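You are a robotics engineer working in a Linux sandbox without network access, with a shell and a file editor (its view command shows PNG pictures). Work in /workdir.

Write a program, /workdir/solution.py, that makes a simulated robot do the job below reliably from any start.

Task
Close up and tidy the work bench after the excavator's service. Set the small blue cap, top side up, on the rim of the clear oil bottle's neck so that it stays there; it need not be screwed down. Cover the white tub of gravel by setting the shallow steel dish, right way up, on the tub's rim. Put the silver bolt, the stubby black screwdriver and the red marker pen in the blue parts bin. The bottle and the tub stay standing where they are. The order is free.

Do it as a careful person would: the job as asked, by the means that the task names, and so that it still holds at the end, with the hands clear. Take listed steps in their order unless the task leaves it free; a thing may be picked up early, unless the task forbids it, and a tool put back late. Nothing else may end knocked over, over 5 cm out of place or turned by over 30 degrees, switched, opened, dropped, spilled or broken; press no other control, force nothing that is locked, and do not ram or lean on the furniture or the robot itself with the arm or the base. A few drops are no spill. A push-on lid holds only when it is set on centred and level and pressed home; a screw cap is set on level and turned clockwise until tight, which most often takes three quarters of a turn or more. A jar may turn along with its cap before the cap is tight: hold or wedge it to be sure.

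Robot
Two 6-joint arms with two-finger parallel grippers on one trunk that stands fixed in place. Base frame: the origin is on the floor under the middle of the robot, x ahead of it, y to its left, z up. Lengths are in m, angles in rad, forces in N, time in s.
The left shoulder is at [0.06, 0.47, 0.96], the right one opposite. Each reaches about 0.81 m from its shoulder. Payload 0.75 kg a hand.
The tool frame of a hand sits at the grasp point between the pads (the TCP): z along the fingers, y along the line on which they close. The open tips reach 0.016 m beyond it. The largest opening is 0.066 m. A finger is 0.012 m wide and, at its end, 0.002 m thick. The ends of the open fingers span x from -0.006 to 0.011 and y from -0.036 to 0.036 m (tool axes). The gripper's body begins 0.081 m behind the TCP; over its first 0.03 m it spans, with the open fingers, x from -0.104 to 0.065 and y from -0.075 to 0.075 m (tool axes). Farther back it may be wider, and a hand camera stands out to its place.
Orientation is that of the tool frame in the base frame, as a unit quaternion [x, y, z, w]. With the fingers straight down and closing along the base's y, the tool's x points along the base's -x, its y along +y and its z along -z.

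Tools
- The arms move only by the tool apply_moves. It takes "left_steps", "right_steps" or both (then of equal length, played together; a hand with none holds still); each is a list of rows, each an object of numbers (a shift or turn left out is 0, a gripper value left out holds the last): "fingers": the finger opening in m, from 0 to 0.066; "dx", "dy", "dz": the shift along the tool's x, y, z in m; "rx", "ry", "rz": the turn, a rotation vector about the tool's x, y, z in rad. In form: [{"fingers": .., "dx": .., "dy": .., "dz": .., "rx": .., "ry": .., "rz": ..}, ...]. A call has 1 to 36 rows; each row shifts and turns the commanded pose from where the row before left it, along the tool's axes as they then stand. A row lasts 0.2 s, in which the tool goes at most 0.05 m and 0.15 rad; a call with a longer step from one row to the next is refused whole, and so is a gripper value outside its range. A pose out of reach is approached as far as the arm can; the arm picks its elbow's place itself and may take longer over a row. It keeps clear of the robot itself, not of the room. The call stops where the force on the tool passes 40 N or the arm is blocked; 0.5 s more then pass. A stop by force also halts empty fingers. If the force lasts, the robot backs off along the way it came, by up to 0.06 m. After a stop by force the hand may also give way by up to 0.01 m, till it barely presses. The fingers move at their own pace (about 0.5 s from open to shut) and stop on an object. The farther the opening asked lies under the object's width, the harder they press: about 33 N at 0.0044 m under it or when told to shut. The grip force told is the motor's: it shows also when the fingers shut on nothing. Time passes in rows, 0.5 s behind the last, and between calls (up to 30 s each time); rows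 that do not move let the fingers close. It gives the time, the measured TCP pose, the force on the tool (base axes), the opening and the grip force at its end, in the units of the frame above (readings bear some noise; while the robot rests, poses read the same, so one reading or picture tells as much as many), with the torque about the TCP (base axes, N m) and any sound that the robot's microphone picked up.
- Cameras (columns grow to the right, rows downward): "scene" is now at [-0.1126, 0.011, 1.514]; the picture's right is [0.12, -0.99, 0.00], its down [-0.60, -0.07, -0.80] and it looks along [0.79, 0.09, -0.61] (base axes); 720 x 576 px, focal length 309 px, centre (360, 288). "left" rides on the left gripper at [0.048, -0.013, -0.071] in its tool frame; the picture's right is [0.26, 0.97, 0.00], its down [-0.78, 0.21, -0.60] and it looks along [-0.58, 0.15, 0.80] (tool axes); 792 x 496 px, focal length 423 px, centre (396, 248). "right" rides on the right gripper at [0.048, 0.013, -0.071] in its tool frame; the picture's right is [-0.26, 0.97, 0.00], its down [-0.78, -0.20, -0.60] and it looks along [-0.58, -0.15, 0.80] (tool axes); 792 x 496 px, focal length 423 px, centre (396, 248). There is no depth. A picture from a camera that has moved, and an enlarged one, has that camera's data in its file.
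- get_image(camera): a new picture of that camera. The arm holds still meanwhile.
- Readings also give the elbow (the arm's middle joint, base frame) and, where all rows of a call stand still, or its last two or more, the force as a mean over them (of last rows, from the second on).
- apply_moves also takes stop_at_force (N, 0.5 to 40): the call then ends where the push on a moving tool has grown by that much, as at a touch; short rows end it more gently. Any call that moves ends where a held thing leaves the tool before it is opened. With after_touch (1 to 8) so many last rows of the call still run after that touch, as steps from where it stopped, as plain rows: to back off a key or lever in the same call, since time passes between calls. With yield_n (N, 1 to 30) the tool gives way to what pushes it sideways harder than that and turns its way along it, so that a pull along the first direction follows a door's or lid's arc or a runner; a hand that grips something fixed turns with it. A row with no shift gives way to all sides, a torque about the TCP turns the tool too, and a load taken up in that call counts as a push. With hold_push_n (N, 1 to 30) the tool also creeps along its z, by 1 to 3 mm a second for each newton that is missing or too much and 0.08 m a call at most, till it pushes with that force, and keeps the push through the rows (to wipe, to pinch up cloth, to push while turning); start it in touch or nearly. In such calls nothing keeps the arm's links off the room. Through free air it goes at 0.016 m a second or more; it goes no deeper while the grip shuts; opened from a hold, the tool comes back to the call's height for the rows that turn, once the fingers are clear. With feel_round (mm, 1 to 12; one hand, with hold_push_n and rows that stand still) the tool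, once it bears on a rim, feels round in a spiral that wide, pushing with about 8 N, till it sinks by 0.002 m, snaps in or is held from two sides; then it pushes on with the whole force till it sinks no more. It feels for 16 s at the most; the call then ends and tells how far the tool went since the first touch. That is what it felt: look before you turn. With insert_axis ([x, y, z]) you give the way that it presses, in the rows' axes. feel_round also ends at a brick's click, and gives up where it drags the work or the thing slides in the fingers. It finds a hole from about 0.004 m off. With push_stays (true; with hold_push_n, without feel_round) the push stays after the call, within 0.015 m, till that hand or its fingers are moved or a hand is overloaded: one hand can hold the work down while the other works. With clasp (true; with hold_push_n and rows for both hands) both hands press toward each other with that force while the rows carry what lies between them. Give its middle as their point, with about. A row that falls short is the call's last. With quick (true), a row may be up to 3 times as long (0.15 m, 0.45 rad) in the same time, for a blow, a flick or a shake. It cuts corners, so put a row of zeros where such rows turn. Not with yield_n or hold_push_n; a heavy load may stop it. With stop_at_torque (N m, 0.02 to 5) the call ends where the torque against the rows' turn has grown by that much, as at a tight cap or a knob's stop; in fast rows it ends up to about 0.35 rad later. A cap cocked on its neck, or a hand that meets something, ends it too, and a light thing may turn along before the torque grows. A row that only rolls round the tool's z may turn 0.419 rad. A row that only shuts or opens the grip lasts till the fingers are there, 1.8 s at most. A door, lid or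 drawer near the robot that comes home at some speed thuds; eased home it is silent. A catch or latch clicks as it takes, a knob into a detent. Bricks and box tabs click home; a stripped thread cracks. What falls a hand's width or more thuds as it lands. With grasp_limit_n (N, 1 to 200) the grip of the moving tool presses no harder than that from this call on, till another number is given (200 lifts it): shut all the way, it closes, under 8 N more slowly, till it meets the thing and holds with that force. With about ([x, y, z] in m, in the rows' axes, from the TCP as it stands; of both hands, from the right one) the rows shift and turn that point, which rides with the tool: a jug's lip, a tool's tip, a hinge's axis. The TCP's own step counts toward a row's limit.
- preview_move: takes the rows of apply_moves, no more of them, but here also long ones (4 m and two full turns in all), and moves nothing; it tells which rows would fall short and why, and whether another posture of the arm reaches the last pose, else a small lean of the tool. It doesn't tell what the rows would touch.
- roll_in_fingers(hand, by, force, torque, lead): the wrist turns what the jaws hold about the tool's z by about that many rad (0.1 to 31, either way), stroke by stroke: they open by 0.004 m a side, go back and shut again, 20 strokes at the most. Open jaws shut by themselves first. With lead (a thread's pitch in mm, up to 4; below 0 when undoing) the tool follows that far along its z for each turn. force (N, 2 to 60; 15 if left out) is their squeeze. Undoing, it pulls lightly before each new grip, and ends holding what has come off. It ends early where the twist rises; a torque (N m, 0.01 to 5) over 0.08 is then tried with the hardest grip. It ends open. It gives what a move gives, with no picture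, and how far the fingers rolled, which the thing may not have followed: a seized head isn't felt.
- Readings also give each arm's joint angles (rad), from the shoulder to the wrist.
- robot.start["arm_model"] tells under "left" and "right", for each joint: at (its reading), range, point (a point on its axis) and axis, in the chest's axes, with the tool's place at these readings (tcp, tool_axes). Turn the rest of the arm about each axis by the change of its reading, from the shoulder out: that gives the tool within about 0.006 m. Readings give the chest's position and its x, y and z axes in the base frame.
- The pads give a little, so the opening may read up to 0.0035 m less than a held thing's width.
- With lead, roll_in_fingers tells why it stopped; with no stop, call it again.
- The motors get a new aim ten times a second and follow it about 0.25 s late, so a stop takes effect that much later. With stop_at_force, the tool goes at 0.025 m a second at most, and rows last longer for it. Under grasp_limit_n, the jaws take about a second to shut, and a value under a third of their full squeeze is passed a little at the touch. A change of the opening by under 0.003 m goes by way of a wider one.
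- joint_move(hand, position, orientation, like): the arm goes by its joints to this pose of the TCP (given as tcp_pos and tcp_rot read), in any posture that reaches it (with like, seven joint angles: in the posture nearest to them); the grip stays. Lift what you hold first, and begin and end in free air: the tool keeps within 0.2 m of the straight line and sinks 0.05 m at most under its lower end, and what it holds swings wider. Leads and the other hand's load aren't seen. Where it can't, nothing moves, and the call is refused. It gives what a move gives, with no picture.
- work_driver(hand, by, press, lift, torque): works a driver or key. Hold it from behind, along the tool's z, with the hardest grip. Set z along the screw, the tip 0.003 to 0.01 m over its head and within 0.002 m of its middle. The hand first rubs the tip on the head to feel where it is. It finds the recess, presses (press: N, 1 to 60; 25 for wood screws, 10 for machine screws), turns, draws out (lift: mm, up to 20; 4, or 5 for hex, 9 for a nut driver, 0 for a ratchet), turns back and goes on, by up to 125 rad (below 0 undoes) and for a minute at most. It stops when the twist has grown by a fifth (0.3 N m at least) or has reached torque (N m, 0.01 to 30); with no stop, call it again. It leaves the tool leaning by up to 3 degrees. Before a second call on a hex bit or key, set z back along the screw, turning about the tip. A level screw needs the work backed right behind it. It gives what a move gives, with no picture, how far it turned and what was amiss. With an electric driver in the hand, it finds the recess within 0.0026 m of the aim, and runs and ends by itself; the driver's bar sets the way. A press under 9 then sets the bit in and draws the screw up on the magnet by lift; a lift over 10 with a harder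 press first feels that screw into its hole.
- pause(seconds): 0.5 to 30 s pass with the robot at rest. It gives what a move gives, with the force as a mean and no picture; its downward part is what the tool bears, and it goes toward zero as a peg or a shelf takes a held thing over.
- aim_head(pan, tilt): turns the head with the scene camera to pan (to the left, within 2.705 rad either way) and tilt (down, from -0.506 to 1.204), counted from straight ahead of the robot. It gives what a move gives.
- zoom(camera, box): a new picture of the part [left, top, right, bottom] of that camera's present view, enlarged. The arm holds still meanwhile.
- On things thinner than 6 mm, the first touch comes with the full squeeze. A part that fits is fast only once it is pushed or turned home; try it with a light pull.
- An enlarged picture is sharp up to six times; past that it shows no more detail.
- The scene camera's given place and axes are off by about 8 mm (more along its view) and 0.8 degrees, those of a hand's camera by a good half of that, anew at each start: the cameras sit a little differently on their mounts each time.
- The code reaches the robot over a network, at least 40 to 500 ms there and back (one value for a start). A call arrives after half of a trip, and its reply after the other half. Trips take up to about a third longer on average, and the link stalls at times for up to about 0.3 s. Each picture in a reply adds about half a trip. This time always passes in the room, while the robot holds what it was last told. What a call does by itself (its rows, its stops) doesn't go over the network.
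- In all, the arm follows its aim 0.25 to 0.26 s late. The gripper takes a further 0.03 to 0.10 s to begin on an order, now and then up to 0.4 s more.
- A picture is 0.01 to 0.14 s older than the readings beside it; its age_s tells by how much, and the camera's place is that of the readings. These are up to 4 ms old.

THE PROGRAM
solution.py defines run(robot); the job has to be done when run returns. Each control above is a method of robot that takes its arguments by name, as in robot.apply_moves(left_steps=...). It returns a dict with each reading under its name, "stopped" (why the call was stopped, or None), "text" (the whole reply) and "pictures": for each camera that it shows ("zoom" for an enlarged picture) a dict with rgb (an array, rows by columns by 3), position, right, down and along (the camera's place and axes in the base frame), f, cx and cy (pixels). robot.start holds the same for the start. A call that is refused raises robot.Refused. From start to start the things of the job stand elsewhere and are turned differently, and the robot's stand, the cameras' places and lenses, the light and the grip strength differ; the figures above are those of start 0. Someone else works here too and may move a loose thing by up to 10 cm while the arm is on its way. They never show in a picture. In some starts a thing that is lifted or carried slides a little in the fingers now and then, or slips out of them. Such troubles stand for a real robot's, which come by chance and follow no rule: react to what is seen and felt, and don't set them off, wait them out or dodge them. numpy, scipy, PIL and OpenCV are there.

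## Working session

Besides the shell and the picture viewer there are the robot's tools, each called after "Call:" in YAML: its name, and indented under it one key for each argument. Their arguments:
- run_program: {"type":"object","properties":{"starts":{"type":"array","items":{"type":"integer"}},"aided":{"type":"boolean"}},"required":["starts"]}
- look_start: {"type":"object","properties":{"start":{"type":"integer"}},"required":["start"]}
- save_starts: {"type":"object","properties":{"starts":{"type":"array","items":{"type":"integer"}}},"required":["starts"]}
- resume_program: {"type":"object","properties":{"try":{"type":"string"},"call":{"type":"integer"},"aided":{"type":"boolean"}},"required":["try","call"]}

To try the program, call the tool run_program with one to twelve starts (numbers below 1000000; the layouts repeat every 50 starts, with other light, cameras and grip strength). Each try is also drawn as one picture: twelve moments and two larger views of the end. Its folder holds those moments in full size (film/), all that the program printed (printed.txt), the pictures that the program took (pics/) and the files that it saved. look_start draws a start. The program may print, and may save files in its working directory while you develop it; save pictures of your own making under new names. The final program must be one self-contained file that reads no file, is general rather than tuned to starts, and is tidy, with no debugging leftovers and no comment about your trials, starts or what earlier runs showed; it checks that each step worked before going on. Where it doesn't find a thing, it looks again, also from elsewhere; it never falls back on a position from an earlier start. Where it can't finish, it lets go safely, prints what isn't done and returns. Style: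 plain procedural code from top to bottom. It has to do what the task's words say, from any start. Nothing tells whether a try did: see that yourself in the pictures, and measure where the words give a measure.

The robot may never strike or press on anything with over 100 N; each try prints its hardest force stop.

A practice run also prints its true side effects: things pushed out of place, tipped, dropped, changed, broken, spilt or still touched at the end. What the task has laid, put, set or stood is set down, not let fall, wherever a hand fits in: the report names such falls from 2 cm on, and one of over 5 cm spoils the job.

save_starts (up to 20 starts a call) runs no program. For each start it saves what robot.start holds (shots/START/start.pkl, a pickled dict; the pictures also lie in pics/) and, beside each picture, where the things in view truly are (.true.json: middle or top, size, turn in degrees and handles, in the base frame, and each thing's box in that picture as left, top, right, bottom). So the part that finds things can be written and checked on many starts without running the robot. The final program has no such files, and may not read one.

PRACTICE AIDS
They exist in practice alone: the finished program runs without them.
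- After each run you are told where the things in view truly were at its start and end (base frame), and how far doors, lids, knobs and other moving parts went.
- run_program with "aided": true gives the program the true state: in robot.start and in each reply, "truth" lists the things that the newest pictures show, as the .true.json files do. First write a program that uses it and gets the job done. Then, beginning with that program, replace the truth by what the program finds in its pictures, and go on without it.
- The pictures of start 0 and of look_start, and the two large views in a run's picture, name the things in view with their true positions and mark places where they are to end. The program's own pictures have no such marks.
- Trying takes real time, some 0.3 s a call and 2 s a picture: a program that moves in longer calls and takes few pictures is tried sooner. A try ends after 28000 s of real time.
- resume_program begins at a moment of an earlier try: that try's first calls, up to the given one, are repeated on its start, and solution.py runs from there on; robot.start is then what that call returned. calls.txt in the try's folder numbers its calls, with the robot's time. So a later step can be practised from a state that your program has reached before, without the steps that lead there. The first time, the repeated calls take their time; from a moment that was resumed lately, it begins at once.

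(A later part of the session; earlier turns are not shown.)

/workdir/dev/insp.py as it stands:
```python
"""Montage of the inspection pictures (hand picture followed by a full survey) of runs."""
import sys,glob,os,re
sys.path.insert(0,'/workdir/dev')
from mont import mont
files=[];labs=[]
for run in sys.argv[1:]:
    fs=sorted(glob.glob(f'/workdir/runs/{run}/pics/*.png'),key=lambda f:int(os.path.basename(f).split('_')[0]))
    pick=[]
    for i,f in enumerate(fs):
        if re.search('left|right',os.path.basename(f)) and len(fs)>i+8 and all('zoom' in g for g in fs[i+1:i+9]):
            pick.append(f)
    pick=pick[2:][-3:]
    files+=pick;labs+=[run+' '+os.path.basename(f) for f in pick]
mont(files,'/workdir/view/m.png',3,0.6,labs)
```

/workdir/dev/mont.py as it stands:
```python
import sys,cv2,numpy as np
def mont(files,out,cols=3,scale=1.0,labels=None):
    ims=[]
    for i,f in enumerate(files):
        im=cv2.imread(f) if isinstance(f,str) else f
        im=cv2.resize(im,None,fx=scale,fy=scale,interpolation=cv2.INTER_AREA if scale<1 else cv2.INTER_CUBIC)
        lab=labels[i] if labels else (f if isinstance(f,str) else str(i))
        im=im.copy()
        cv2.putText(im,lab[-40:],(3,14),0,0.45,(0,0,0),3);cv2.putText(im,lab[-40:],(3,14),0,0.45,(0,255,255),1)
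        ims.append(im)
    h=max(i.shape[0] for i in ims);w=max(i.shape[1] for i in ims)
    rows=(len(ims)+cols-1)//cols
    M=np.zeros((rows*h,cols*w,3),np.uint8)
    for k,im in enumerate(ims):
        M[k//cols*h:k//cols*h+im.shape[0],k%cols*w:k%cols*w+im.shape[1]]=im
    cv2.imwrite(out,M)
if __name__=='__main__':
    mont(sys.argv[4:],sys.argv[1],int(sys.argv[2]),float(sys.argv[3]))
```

Call:
run_program:
  starts: [222,223,224,225,226,227,228,231,233,234,236,237]

```text
start 222: the program ran to its end; ended at 423 s after 336 calls; force stops 0; side effects: none; picture: runs/043_start222/film.png
truly, at the start (base frame, m): lid middle [0.54, -0.4, 0.908], turned -90.0 degrees; bottle of hydraulic oil middle [0.637, -0.272, 0.994], turned -92.0 degrees; steel parts dish middle [0.629, -0.055, 0.921], turned -10.0 degrees; tub of model gravel middle [0.401, -0.137, 0.943], turned 169.0 degrees; marker pen middle [0.372, 0.478, 0.909], turned -78.0 degrees; parts bin middle [0.535, 0.281, 0.962], turned -94.0 degrees; stubby screwdriver middle [0.402, 0.116, 0.916], turned -74.0 degrees; bolt middle [0.477, 0.108, 0.909], turned 90.0 degrees; kitchen scale tare button middle [0.634, 0.455, 0.919], slid to -0.0 (shut 0.0, open 0.002)
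truly, at the end (base frame, m): lid middle [0.638, -0.271, 1.086], turned -104.0 degrees; bottle of hydraulic oil middle [0.638, -0.271, 0.994], turned -92.0 degrees; steel parts dish middle [0.402, -0.138, 0.996], turned 15.0 degrees; tub of model gravel middle [0.4, -0.137, 0.943], turned 169.0 degrees; marker pen middle [0.521, 0.284, 0.913], turned 118.0 degrees; parts bin middle [0.535, 0.281, 0.962], turned -93.0 degrees; stubby screwdriver middle [0.492, 0.294, 0.926], turned 82.0 degrees; bolt middle [0.564, 0.303, 0.912], turned -88.0 degrees; kitchen scale tare button middle [0.634, 0.455, 0.919], slid to -0.0 (shut 0.0, open 0.002)
truly, parts that move: kitchen scale tare button slides from 0 (shut) to 2 (open) mm: -0 at the start, -0 to -0 on the way, -0 at the end; left bench drawer slides from 0 (shut) to 340 (open) mm: 0 at the start, 0 to 0 on the way, 0 at the end; charger start key slides from 0 (shut) to 2 (open) mm: -0 at the start, -0 to -0 on the way, -0 at the end; right bench drawer slides from 0 (shut) to 340 (open) mm: 0 at the start, 0 to 0 on the way, 0 at the end; oil flow dial turns from -120 (shut) to 120 (open) degrees: 0 at the start, 0 to 0 on the way, 0 at the end; right stick sideways turns from 0 (shut) to 25 (open) degrees: -0 at the start, -0 to -0 on the way, -0 at the end; right stick turns from 0 (shut) to 25 (open) degrees: 0 at the start, 0 to 0 on the way, 0 at the end; right track lever turns from 0 (shut) to 25 (open) degrees: 0 at the start, 0 to 0 on the way, 0 at the end
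All done.

start 223: the program ran to its end; ended at 497 s after 328 calls; force stops 0; side effects: none; picture: runs/043_start223/film.png
truly, at the start (base frame, m): lid middle [0.54, -0.35, 0.908], turned -90.0 degrees; bottle of hydraulic oil middle [0.562, -0.236, 0.994], turned 161.0 degrees; steel parts dish middle [0.615, 0.114, 0.921], turned -22.0 degrees; tub of model gravel middle [0.549, -0.078, 0.943], turned 27.0 degrees; marker pen middle [0.499, 0.546, 0.909], turned 173.0 degrees; parts bin middle [0.584, 0.34, 0.962], turned 82.0 degrees; stubby screwdriver middle [0.422, 0.153, 0.916], turned 176.0 degrees; bolt middle [0.4, 0.072, 0.909], turned -79.0 degrees; kitchen scale tare button middle [0.634, 0.505, 0.919], slid to -0.0 (shut 0.0, open 0.002); left bench drawer middle [0.518, 0.365, 0.789], slid to 0.0 (shut 0.0, open 0.34)
truly, at the end (base frame, m): lid middle [0.562, -0.236, 1.086], turned -82.0 degrees; bottle of hydraulic oil middle [0.562, -0.236, 0.994], turned 161.0 degrees; steel parts dish middle [0.543, -0.076, 0.996], turned -92.0 degrees; tub of model gravel middle [0.549, -0.078, 0.943], turned 27.0 degrees; marker pen middle [0.615, 0.341, 0.914], turned 44.0 degrees; parts bin middle [0.584, 0.34, 0.962], turned 82.0 degrees
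truly, parts that move: kitchen scale tare button slides from 0 (shut) to 2 (open) mm: -0 at the start, -0 to -0 on the way, -0 at the end; left bench drawer slides from 0 (shut) to 340 (open) mm: 0 at the start, 0 to 0 on the way, 0 at the end; charger start key slides from 0 (shut) to 2 (open) mm: -0 at the start, -0 to -0 on the way, -0 at the end; oil flow dial turns from -120 (shut) to 120 (open) degrees: 0 at the start, 0 to 0 on the way, 0 at the end; right bench drawer slides from 0 (shut) to 340 (open) mm: 0 at the start, 0 to 0 on the way, 0 at the end; transmitter power switch slides from -12 (shut) to 0 (open) mm: -0 at the start, -0 to -0 on the way, -0 at the end; right stick turns from 0 (shut) to 25 (open) degrees: 0 at the start, 0 to 0 on the way, 0 at the end; right stick sideways turns from 0 (shut) to 25 (open) degrees: -0 at the start, -0 to -0 on the way, -0 at the end
Starting over: the marker is not where it was.
All done.

start 224: the program ran to its end; ended at 561 s after 324 calls; force stops 0; side effects: none; picture: runs/043_start224/film.png
truly, at the start (base frame, m): lid middle [0.49, -0.45, 0.908], turned -90.0 degrees; bottle of hydraulic oil middle [0.568, -0.29, 0.994], turned 27.0 degrees; steel parts dish middle [0.57, 0.01, 0.921], turned -90.0 degrees; tub of model gravel middle [0.435, -0.173, 0.943], turned 175.0 degrees; marker pen middle [0.366, 0.447, 0.909], turned 99.0 degrees; parts bin middle [0.51, 0.21, 0.962], turned -90.0 degrees; stubby screwdriver middle [0.337, 0.143, 0.916], turned 104.0 degrees; bolt middle [0.32, 0.028, 0.909], turned 67.0 degrees; kitchen scale tare button middle [0.584, 0.405, 0.919], slid to -0.0 (shut 0.0, open 0.002); right bench drawer middle [0.468, -0.32, 0.789],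 slid to 0.0 (shut 0.0, open 0.34); kitchen scale middle [0.67, 0.46, 0.909], turned -90.0 degrees
truly, at the end (base frame, m): lid middle [0.568, -0.29, 1.086], turned -74.0 degrees; bottle of hydraulic oil middle [0.568, -0.29, 0.994], turned 27.0 degrees; steel parts dish middle [0.439, -0.17, 0.996], turned -107.0 degrees; tub of model gravel middle [0.435, -0.173, 0.943], turned 175.0 degrees; marker pen middle [0.492, 0.212, 0.913], turned 113.0 degrees; parts bin middle [0.51, 0.21, 0.962], turned -90.0 degrees; stubby screwdriver middle [0.541, 0.217, 0.92], turned 76.0 degrees; bolt middle [0.458, 0.186, 0.913], turned 87.0 degrees
truly, parts that move: kitchen scale tare button slides from 0 (shut) to 2 (open) mm: -0 at the start, -0 to -0 on the way, -0 at the end; right bench drawer slides from 0 (shut) to 340 (open) mm: 0 at the start, 0 to 0 on the way, 0 at the end; left bench drawer slides from 0 (shut) to 340 (open) mm: 0 at the start, 0 to 0 on the way, 0 at the end; charger start key slides from 0 (shut) to 2 (open) mm: -0 at the start, -0 to -0 on the way, -0 at the end; oil flow dial turns from -120 (shut) to 120 (open) degrees: 0 at the start, 0 to 0 on the way, 0 at the end; transmitter power switch slides from -12 (shut) to 0 (open) mm: -0 at the start, -0 to -0 on the way, -0 at the end; right stick turns from 0 (shut) to 25 (open) degrees: 0 at the start, 0 to 0 on the way, 0 at the end; right stick sideways turns from 0 (shut) to 25 (open) degrees: -0 at the start, -0 to -0 on the way, -0 at the end
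Starting over: the screwdriver needs another grip.
Starting over: the bolt is not where it was.
All done.

start 225: the program ran to its end; ended at 422 s after 324 calls; force stops 0; side effects: none; picture: runs/043_start225/film.png
truly, at the start (base frame, m): lid middle [0.54, -0.4, 0.908], turned -90.0 degrees; bottle of hydraulic oil middle [0.473, -0.257, 0.994], turned 169.0 degrees; steel parts dish middle [0.645, 0.069, 0.921], turned -176.0 degrees; tub of model gravel middle [0.591, -0.223, 0.943], turned -6.0 degrees; marker pen middle [0.417, 0.486, 0.909], turned -123.0 degrees; parts bin middle [0.53, 0.292, 0.962], turned -96.0 degrees; stubby screwdriver middle [0.505, 0.085, 0.916], turned -139.0 degrees; bolt middle [0.371, -0.006, 0.909], turned 130.0 degrees; kitchen scale tare button middle [0.634, 0.455, 0.919], slid to -0.0 (shut 0.0, open 0.002)
truly, at the end (base frame, m): lid middle [0.473, -0.257, 1.086], turned -72.0 degrees; bottle of hydraulic oil middle [0.473, -0.257, 0.994], turned 169.0 degrees; steel parts dish middle [0.59, -0.224, 0.996], turned 161.0 degrees; tub of model gravel middle [0.591, -0.223, 0.943], turned -6.0 degrees; marker pen middle [0.54, 0.29, 0.913], turned 115.0 degrees; parts bin middle [0.53, 0.292, 0.962], turned -96.0 degrees; stubby screwdriver middle [0.493, 0.302, 0.92], turned 85.0 degrees; bolt middle [0.583, 0.307, 0.913], turned -104.0 degrees
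truly, parts that move: kitchen scale tare button slides from 0 (shut) to 2 (open) mm: -0 at the start, -0 to -0 on the way, -0 at the end; left bench drawer slides from 0 (shut) to 340 (open) mm: 0 at the start, 0 to 0 on the way, 0 at the end; charger start key slides from 0 (shut) to 2 (open) mm: -0 at the start, -0 to -0 on the way, -0 at the end; right bench drawer slides from 0 (shut) to 340 (open) mm: 0 at the start, 0 to 0 on the way, 0 at the end; oil flow dial turns from -120 (shut) to 120 (open) degrees: 0 at the start, 0 to 0 on the way, 0 at the end; left stick turns from 0 (shut) to 25 (open) degrees: 0 at the start, 0 to 0 on the way, 0 at the end; left stick sideways turns from 0 (shut) to 25 (open) degrees: -0 at the start, -0 to -0 on the way, -0 at the end; left track lever turns from 0 (shut) to 25 (open) degrees: 0 at the start, 0 to 0 on the way, 0 at the end
All done.

start 226: the program ran to its end; ended at 385 s after 283 calls; force stops 0; side effects: none; picture: runs/043_start226/film.png
truly, at the start (base frame, m): lid middle [0.44, -0.6, 0.908], turned -90.0 degrees; bottle of hydraulic oil middle [0.393, -0.452, 0.994], turned 112.0 degrees; steel parts dish middle [0.508, -0.15, 0.921], turned 92.0 degrees; tub of model gravel middle [0.33, -0.3, 0.943], turned -26.0 degrees; marker pen middle [0.41, 0.33, 0.909], turned 149.0 degrees; parts bin middle [0.361, 0.12, 0.962], turned 40.0 degrees; stubby screwdriver middle [0.308, -0.067, 0.916], turned 3.0 degrees; bolt middle [0.312, -0.159, 0.909], turned -35.0 degrees; kitchen scale middle [0.62, 0.31, 0.909], turned -90.0 degrees
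truly, at the end (base frame, m): lid middle [0.393, -0.452, 1.086], turned -77.0 degrees; bottle of hydraulic oil middle [0.393, -0.452, 0.994], turned 112.0 degrees; steel parts dish middle [0.334, -0.304, 0.996], turned 58.0 degrees; tub of model gravel middle [0.33, -0.3, 0.943], turned -26.0 degrees; marker pen middle [0.366, 0.112, 0.913], turned -110.0 degrees; parts bin middle [0.361, 0.12, 0.962], turned 40.0 degrees; stubby screwdriver middle [0.336, 0.179, 0.92], turned 69.0 degrees; bolt middle [0.406, 0.101, 0.913], turned 55.0 degrees; right bench drawer middle [0.418, -0.47, 0.789], slid to 0.0 (shut 0.0, open 0.34); kitchen scale tare button middle [0.534, 0.255, 0.919], slid to -0.0 (shut 0.0, open 0.002)
truly, parts that move: right bench drawer slides from 0 (shut) to 340 (open) mm: 0 at the start, 0 to 0 on the way, 0 at the end; kitchen scale tare button slides from 0 (shut) to 2 (open) mm: -0 at the start, -0 to -0 on the way, -0 at the end; charger start key slides from 0 (shut) to 2 (open) mm: -0 at the start, -0 to -0 on the way, -0 at the end; left bench drawer slides from 0 (shut) to 340 (open) mm: 0 at the start, 0 to 0 on the way, 0 at the end; oil flow dial turns from -120 (shut) to 120 (open) degrees: 0 at the start, 0 to 0 on the way, 0 at the end; right stick sideways turns from 0 (shut) to 25 (open) degrees: -0 at the start, -0 to -0 on the way, -0 at the end; left track lever turns from 0 (shut) to 25 (open) degrees: 0 at the start, 0 to 0 on the way, 0 at the end
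All done.

start 227: the program ran to its end; ended at 486 s after 353 calls; force stops 1, the hardest at 40 N; side effects: none; picture: runs/043_start227/film.png
truly, at the start (base frame, m): lid middle [0.54, -0.4, 0.908], turned -90.0 degrees; bottle of hydraulic oil middle [0.487, -0.28, 0.994], turned -47.0 degrees; steel parts dish middle [0.62, 0.06, 0.921], turned -90.0 degrees; tub of model gravel middle [0.603, -0.145, 0.943], turned -100.0 degrees; marker pen middle [0.513, 0.451, 0.909], turned 171.0 degrees; parts bin middle [0.478, 0.274, 0.962], turned 117.0 degrees; stubby screwdriver middle [0.481, 0.117, 0.916], turned -1.0 degrees; bolt middle [0.465, 0.051, 0.909], turned 111.0 degrees; kitchen scale tare button middle [0.634, 0.455, 0.919], slid to -0.0 (shut 0.0, open 0.002)
truly, at the end (base frame, m): lid middle [0.487, -0.28, 1.086], turned -110.0 degrees; bottle of hydraulic oil middle [0.487, -0.28, 0.994], turned -47.0 degrees; steel parts dish middle [0.603, -0.144, 0.996], turned -93.0 degrees; tub of model gravel middle [0.603, -0.145, 0.943], turned -100.0 degrees; marker pen middle [0.516, 0.289, 0.914], turned -85.0 degrees; parts bin middle [0.478, 0.274, 0.962], turned 116.0 degrees; stubby screwdriver middle [0.452, 0.277, 0.92], turned 142.0 degrees; bolt middle [0.495, 0.309, 0.91], turned -87.0 degrees
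truly, parts that move: kitchen scale tare button slides from 0 (shut) to 2 (open) mm: -0 at the start, -0 to -0 on the way, -0 at the end; left bench drawer slides from 0 (shut) to 340 (open) mm: 0 at the start, 0 to 0 on the way, 0 at the end; charger start key slides from 0 (shut) to 2 (open) mm: -0 at the start, -0 to -0 on the way, -0 at the end; right bench drawer slides from 0 (shut) to 340 (open) mm: 0 at the start, 0 to 0 on the way, 0 at the end; oil flow dial turns from -120 (shut) to 120 (open) degrees: 0 at the start, 0 to 0 on the way, 0 at the end; right stick sideways turns from 0 (shut) to 25 (open) degrees: -0 at the start, -0 to -0 on the way, -0 at the end; right stick turns from 0 (shut) to 25 (open) degrees: 0 at the start, 0 to 0 on the way, 0 at the end; right track lever turns from 0 (shut) to 25 (open) degrees: 0 at the start, 0 to 0 on the way, 0 at the end
Starting over: the bolt has slipped out of the fingers.
All done.

start 228: the program ran to its end; ended at 489 s after 365 calls; force stops 0; side effects: none; picture: runs/043_start228/film.png
truly, at the start (base frame, m): lid middle [0.59, -0.4, 0.908], turned -90.0 degrees; bottle of hydraulic oil middle [0.522, -0.261, 0.994], turned 150.0 degrees; steel parts dish middle [0.65, 0.067, 0.921], turned -70.0 degrees; tub of model gravel middle [0.576, -0.13, 0.943], turned 81.0 degrees; marker pen middle [0.587, 0.486, 0.909], turned -81.0 degrees; parts bin middle [0.626, 0.273, 0.962], turned 84.0 degrees; stubby screwdriver middle [0.51, 0.101, 0.916], turned -109.0 degrees; bolt middle [0.462, -0.051, 0.909], turned 7.0 degrees
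truly, at the end (base frame, m): lid middle [0.522, -0.261, 1.086], turned -78.0 degrees; bottle of hydraulic oil middle [0.522, -0.261, 0.994], turned 150.0 degrees; steel parts dish middle [0.578, -0.13, 0.996], turned -63.0 degrees; tub of model gravel middle [0.576, -0.13, 0.943], turned 81.0 degrees; marker pen middle [0.64, 0.271, 0.914], turned 48.0 degrees; parts bin middle [0.626, 0.273, 0.962], turned 84.0 degrees
truly, parts that move: kitchen scale tare button slides from 0 (shut) to 2 (open) mm: -0 at the start, -0 to -0 on the way, -0 at the end; left bench drawer slides from 0 (shut) to 340 (open) mm: 0 at the start, 0 to 0 on the way, 0 at the end; charger start key slides from 0 (shut) to 2 (open) mm: -0 at the start, -0 to -0 on the way, -0 at the end; right bench drawer slides from 0 (shut) to 340 (open) mm: 0 at the start, 0 to 0 on the way, 0 at the end; right stick sideways turns from 0 (shut) to 25 (open) degrees: -0 at the start, -0 to -0 on the way, -0 at the end; left stick sideways turns from 0 (shut) to 25 (open) degrees: -0 at the start, -0 to -0 on the way, -0 at the end
Starting over: the screwdriver has slipped out of the fingers.
All done.

start 231: the program ran to its end; ended at 368 s after 285 calls; force stops 0; side effects: none; picture: runs/043_start231/film.png
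truly, at the start (base frame, m): lid middle [0.49, -0.35, 0.908], turned -90.0 degrees; bottle of hydraulic oil middle [0.412, -0.234, 0.994], turned 1.0 degrees; steel parts dish middle [0.558, 0.11, 0.921], turned -160.0 degrees; tub of model gravel middle [0.491, -0.087, 0.943], turned -73.0 degrees; marker pen middle [0.356, 0.545, 0.909], turned 26.0 degrees; parts bin middle [0.435, 0.365, 0.962], turned 100.0 degrees; stubby screwdriver middle [0.378, 0.166, 0.916], turned 81.0 degrees; bolt middle [0.394, 0.056, 0.909], turned 158.0 degrees; kitchen scale tare button middle [0.584, 0.505, 0.919], slid to -0.0 (shut 0.0, open 0.002); left bench drawer middle [0.468, 0.365, 0.789], slid to 0.0 (shut 0.0, open 0.34)
truly, at the end (base frame, m): lid middle [0.416, -0.235, 1.086], turned -99.0 degrees; bottle of hydraulic oil middle [0.416, -0.235, 0.994], turned 2.0 degrees; steel parts dish middle [0.486, -0.083, 0.996], turned 123.0 degrees; tub of model gravel middle [0.491, -0.087, 0.943], turned -73.0 degrees; marker pen middle [0.439, 0.373, 0.912], turned 135.0 degrees; parts bin middle [0.435, 0.365, 0.962], turned 100.0 degrees; bolt middle [0.496, 0.4, 0.912], turned -87.0 degrees
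truly, parts that move: kitchen scale tare button slides from 0 (shut) to 2 (open) mm: -0 at the start, -0 to -0 on the way, -0 at the end; left bench drawer slides from 0 (shut) to 340 (open) mm: 0 at the start, 0 to 0 on the way, 0 at the end; charger start key slides from 0 (shut) to 2 (open) mm: -0 at the start, -0 to -0 on the way, -0 at the end; oil flow dial turns from -120 (shut) to 120 (open) degrees: 0 at the start, 0 to 0 on the way, 0 at the end; transmitter power switch slides from -12 (shut) to 0 (open) mm: -0 at the start, -0 to -0 on the way, -0 at the end; right stick turns from 0 (shut) to 25 (open) degrees: 0 at the start, 0 to 0 on the way, 0 at the end; right bench drawer slides from 0 (shut) to 340 (open) mm: 0 at the start, 0 to 0 on the way, 0 at the end; right stick sideways turns from 0 (shut) to 25 (open) degrees: -0 at the start, -0 to -0 on the way, -0 at the end
All done.

start 233: the program ran to its end; ended at 551 s after 380 calls; force stops 0; side effects: none; picture: runs/043_start233/film.png
truly, at the start (base frame, m): lid middle [0.54, -0.4, 0.908], turned -90.0 degrees; bottle of hydraulic oil middle [0.495, -0.218, 0.994], turned 172.0 degrees; steel parts dish middle [0.62, 0.06, 0.921], turned -90.0 degrees; tub of model gravel middle [0.54, -0.1, 0.943], turned -90.0 degrees; marker pen middle [0.489, 0.442, 0.909], turned -124.0 degrees; parts bin middle [0.624, 0.252, 0.962], turned 91.0 degrees; stubby screwdriver middle [0.482, 0.1, 0.916], turned -112.0 degrees; bolt middle [0.438, -0.067, 0.909], turned -136.0 degrees; kitchen scale tare button middle [0.634, 0.455, 0.919], slid to -0.0 (shut 0.0, open 0.002)
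truly, at the end (base frame, m): lid middle [0.495, -0.218, 1.086], turned -67.0 degrees; bottle of hydraulic oil middle [0.495, -0.218, 0.994], turned 172.0 degrees; steel parts dish middle [0.537, -0.092, 0.996], turned -141.0 degrees; tub of model gravel middle [0.54, -0.1, 0.943], turned -90.0 degrees; marker pen middle [0.685, 0.26, 0.914], turned -53.0 degrees; parts bin middle [0.624, 0.252, 0.962], turned 91.0 degrees; stubby screwdriver middle [0.644, 0.244, 0.92], turned 107.0 degrees
truly, parts that move: kitchen scale tare button slides from 0 (shut) to 2 (open) mm: -0 at the start, -0 to -0 on the way, -0 at the end; left bench drawer slides from 0 (shut) to 340 (open) mm: 0 at the start, 0 to 0 on the way, 0 at the end; charger start key slides from 0 (shut) to 2 (open) mm: -0 at the start, -0 to -0 on the way, -0 at the end; right bench drawer slides from 0 (shut) to 340 (open) mm: 0 at the start, 0 to 0 on the way, 0 at the end; oil flow dial turns from -120 (shut) to 120 (open) degrees: 0 at the start, 0 to 0 on the way, 0 at the end; transmitter power switch slides from -12 (shut) to 0 (open) mm: -0 at the start, -0 to -0 on the way, -0 at the end; right stick sideways turns from 0 (shut) to 25 (open) degrees: -0 at the start, -0 to -0 on the way, -0 at the end; right stick turns from 0 (shut) to 25 (open) degrees: 0 at the start, 0 to 0 on the way, 0 at the end
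All done.

start 234: the program ran to its end; ended at 377 s after 288 calls; force stops 0; side effects: none; picture: runs/043_start234/film.png
truly, at the start (base frame, m): lid middle [0.49, -0.35, 0.908], turned -90.0 degrees; bottle of hydraulic oil middle [0.346, -0.19, 0.994], turned -163.0 degrees; steel parts dish middle [0.566, -0.019, 0.921], turned 156.0 degrees; tub of model gravel middle [0.374, -0.038, 0.943], turned 32.0 degrees; marker pen middle [0.412, 0.491, 0.909], turned -148.0 degrees; parts bin middle [0.538, 0.323, 0.962], turned 95.0 degrees; stubby screwdriver middle [0.359, 0.143, 0.916], turned -116.0 degrees; bolt middle [0.39, 0.07, 0.909], turned 0.0 degrees
truly, at the end (base frame, m): lid middle [0.347, -0.19, 1.086], turned -60.0 degrees; bottle of hydraulic oil middle [0.347, -0.19, 0.994], turned -163.0 degrees; steel parts dish middle [0.372, -0.037, 0.996], turned 157.0 degrees; tub of model gravel middle [0.374, -0.038, 0.943], turned 32.0 degrees; parts bin middle [0.538, 0.323, 0.962], turned 95.0 degrees; stubby screwdriver middle [0.587, 0.326, 0.92], turned -92.0 degrees; left bench drawer middle [0.468, 0.365, 0.789], slid to 0.0 (shut 0.0, open 0.34)
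truly, parts that move: left bench drawer slides from 0 (shut) to 340 (open) mm: 0 at the start, 0 to 0 on the way, 0 at the end; kitchen scale tare button slides from 0 (shut) to 2 (open) mm: -0 at the start, -0 to -0 on the way, -0 at the end; charger start key slides from 0 (shut) to 2 (open) mm: -0 at the start, -0 to -0 on the way, -0 at the end; oil flow dial turns from -120 (shut) to 120 (open) degrees: 0 at the start, 0 to 0 on the way, 0 at the end; transmitter power switch slides from -12 (shut) to 0 (open) mm: -0 at the start, -0 to -0 on the way, -0 at the end; right stick turns from 0 (shut) to 25 (open) degrees: 0 at the start, 0 to 0 on the way, 0 at the end; right bench drawer slides from 0 (shut) to 340 (open) mm: 0 at the start, 0 to 0 on the way, 0 at the end; right stick sideways turns from 0 (shut) to 25 (open) degrees: -0 at the start, -0 to -0 on the way, -0 at the end
All done.

start 236: the program ran to its end; ended at 407 s after 295 calls; force stops 0; side effects: none; picture: runs/043_start236/film.png
truly, at the start (base frame, m): lid middle [0.59, -0.4, 0.908], turned -90.0 degrees; bottle of hydraulic oil middle [0.511, -0.216, 0.994], turned 168.0 degrees; steel parts dish middle [0.67, 0.06, 0.921], turned -90.0 degrees; tub of model gravel middle [0.487, -0.08, 0.943], turned -155.0 degrees; marker pen middle [0.569, 0.519, 0.909], turned 171.0 degrees; parts bin middle [0.639, 0.315, 0.962], turned 89.0 degrees; stubby screwdriver middle [0.427, 0.151, 0.916], turned -118.0 degrees; bolt middle [0.511, 0.101, 0.909], turned -52.0 degrees
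truly, at the end (base frame, m): lid middle [0.51, -0.216, 1.086], turned -66.0 degrees; bottle of hydraulic oil middle [0.51, -0.216, 0.994], turned 168.0 degrees; steel parts dish middle [0.487, -0.078, 0.996], turned -108.0 degrees; tub of model gravel middle [0.487, -0.08, 0.943], turned -155.0 degrees; marker pen middle [0.648, 0.317, 0.913], turned -127.0 degrees; parts bin middle [0.639, 0.315, 0.962], turned 89.0 degrees; stubby screwdriver middle [0.689, 0.31, 0.925], turned 123.0 degrees
truly, parts that move: kitchen scale tare button slides from 0 (shut) to 2 (open) mm: -0 at the start, -0 to -0 on the way, -0 at the end; left bench drawer slides from 0 (shut) to 340 (open) mm: 0 at the start, 0 to 0 on the way, 0 at the end; charger start key slides from 0 (shut) to 2 (open) mm: -0 at the start, -0 to -0 on the way, -0 at the end; right bench drawer slides from 0 (shut) to 340 (open) mm: 0 at the start, 0 to 0 on the way, 0 at the end; oil flow dial turns from -120 (shut) to 120 (open) degrees: 0 at the start, 0 to 0 on the way, 0 at the end; transmitter power switch slides from -12 (shut) to 0 (open) mm: -0 at the start, -0 to -0 on the way, -0 at the end; right stick sideways turns from 0 (shut) to 25 (open) degrees: -0 at the start, -0 to -0 on the way, -0 at the end; right stick turns from 0 (shut) to 25 (open) degrees: 0 at the start, 0 to 0 on the way, 0 at the end
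All done.

start 237: the program ran to its end; ended at 398 s after 299 calls; force stops 0; side effects: none; picture: runs/043_start237/film.png
truly, at the start (base frame, m): lid middle [0.54, -0.5, 0.908], turned -90.0 degrees; bottle of hydraulic oil middle [0.459, -0.496, 0.994], turned 58.0 degrees; steel parts dish middle [0.62, -0.04, 0.921], turned -90.0 degrees; tub of model gravel middle [0.41, -0.221, 0.943], turned -119.0 degrees; marker pen middle [0.495, 0.35, 0.909], turned 20.0 degrees; parts bin middle [0.517, 0.215, 0.962], turned 96.0 degrees; stubby screwdriver middle [0.506, -0.04, 0.916], turned 88.0 degrees; bolt middle [0.48, 0.034, 0.909], turned 176.0 degrees; kitchen scale tare button middle [0.634, 0.355, 0.919], slid to -0.0 (shut 0.0, open 0.002)
truly, at the end (base frame, m): lid middle [0.459, -0.496, 1.086], turned 27.0 degrees; bottle of hydraulic oil middle [0.459, -0.496, 0.994], turned 58.0 degrees; steel parts dish middle [0.408, -0.222, 0.996], turned 179.0 degrees; tub of model gravel middle [0.41, -0.221, 0.943], turned -119.0 degrees; marker pen middle [0.532, 0.215, 0.913], turned -117.0 degrees; parts bin middle [0.517, 0.215, 0.962], turned 96.0 degrees; stubby screwdriver middle [0.48, 0.205, 0.92], turned -90.0 degrees; bolt middle [0.568, 0.199, 0.913], turned 113.0 degrees
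truly, parts that move: kitchen scale tare button slides from 0 (shut) to 2 (open) mm: -0 at the start, -0 to -0 on the way, -0 at the end; left bench drawer slides from 0 (shut) to 340 (open) mm: 0 at the start, 0 to 0 on the way, 0 at the end; charger start key slides from 0 (shut) to 2 (open) mm: -0 at the start, -0 to -0 on the way, -0 at the end; right bench drawer slides from 0 (shut) to 340 (open) mm: 0 at the start, 0 to 0 on the way, 0 at the end; oil flow dial turns from -120 (shut) to 120 (open) degrees: 0 at the start, 0 to 0 on the way, 0 at the end; right stick sideways turns from 0 (shut) to 25 (open) degrees: -0 at the start, -0 to -0 on the way, -0 at the end
All done.
```

```bash
cd /workdir && python3 dev/insp.py 043_start223 043_start228 043_start231 && cp view/m.png view/m043a.png && python3 dev/insp.py 043_start233 043_start234 043_start236 && cp view/m.png view/m043b.png
```

```text
(no output)
```

View /workdir/view/m043a.png

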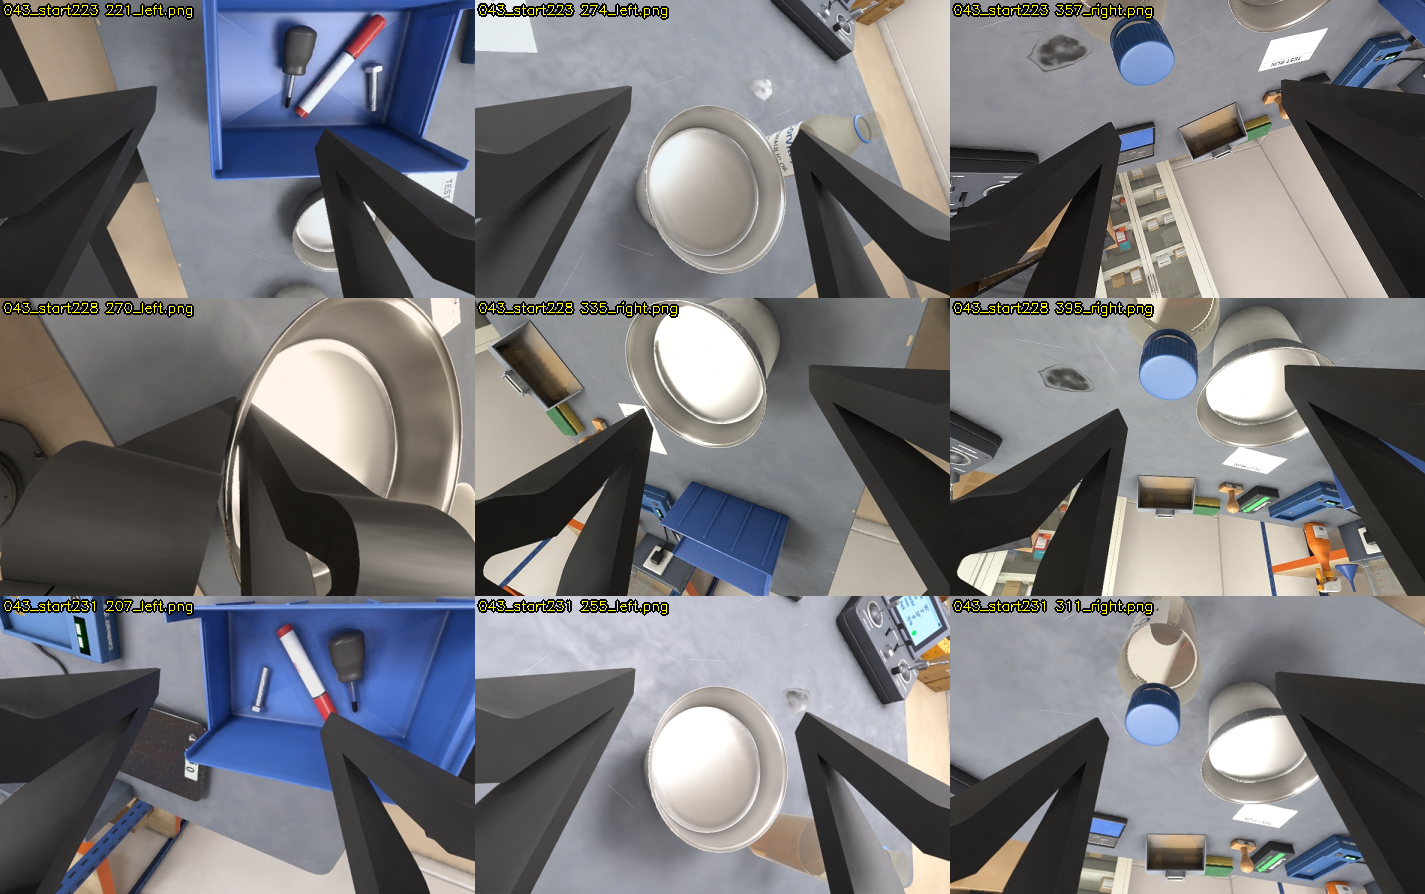

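View /workdir/view/m043b.png

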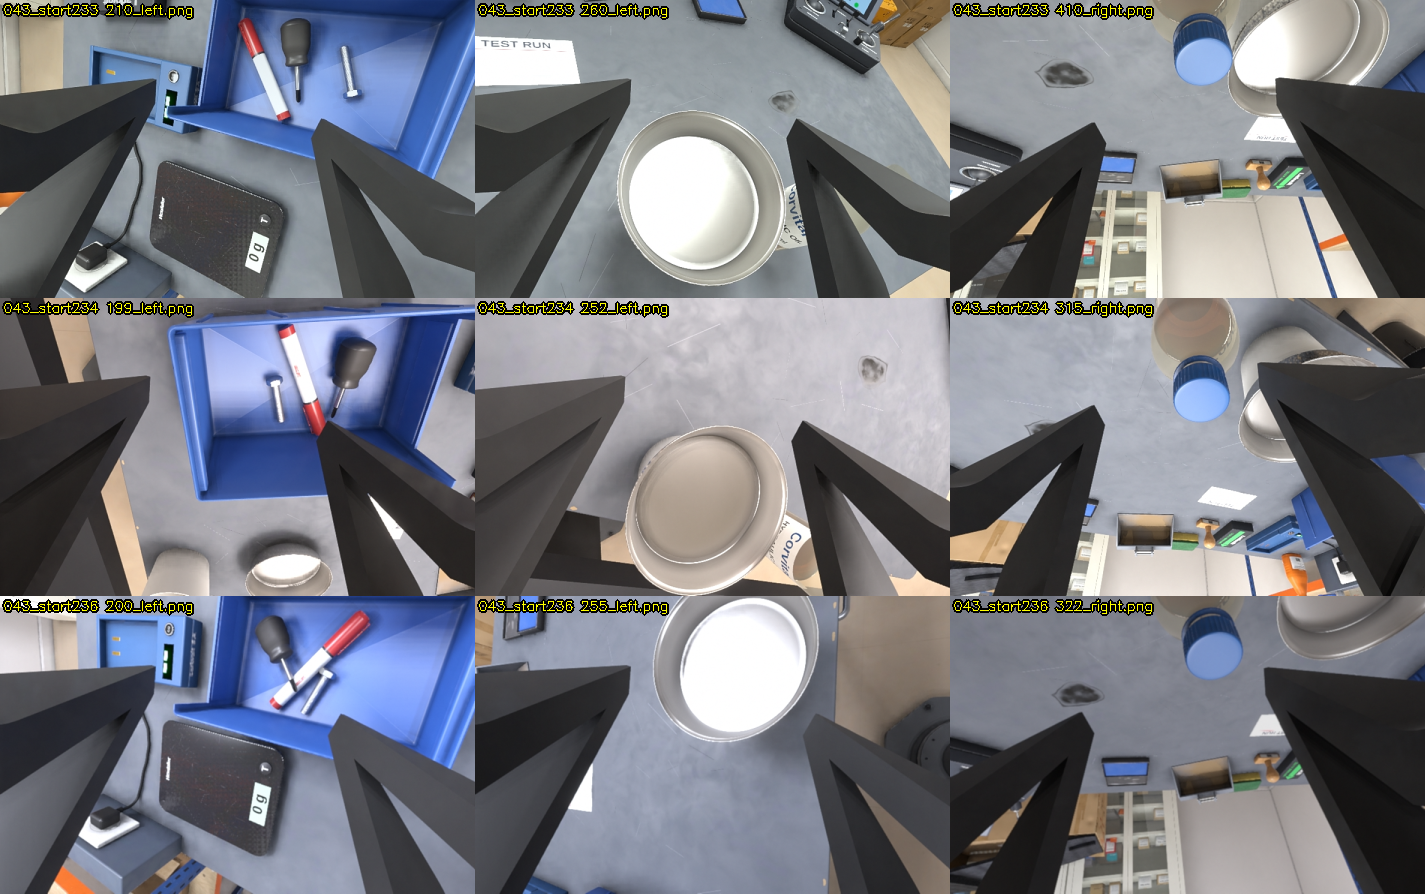

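```bash
cd /workdir && sed 's/pick=pick\[2:\]\[-3:\]/pick=pick[-6:]/' dev/insp.py > /tmp/insp6.py && python3 /tmp/insp6.py 043_start228 && cp view/m.png view/m043c.png; grep -n -i "stop\|force" runs/043_start227/calls.txt | head -20; ls runs/043_start227
```

```text
calls.txt
film
film.png
pics
printed.txt
solution.py
```

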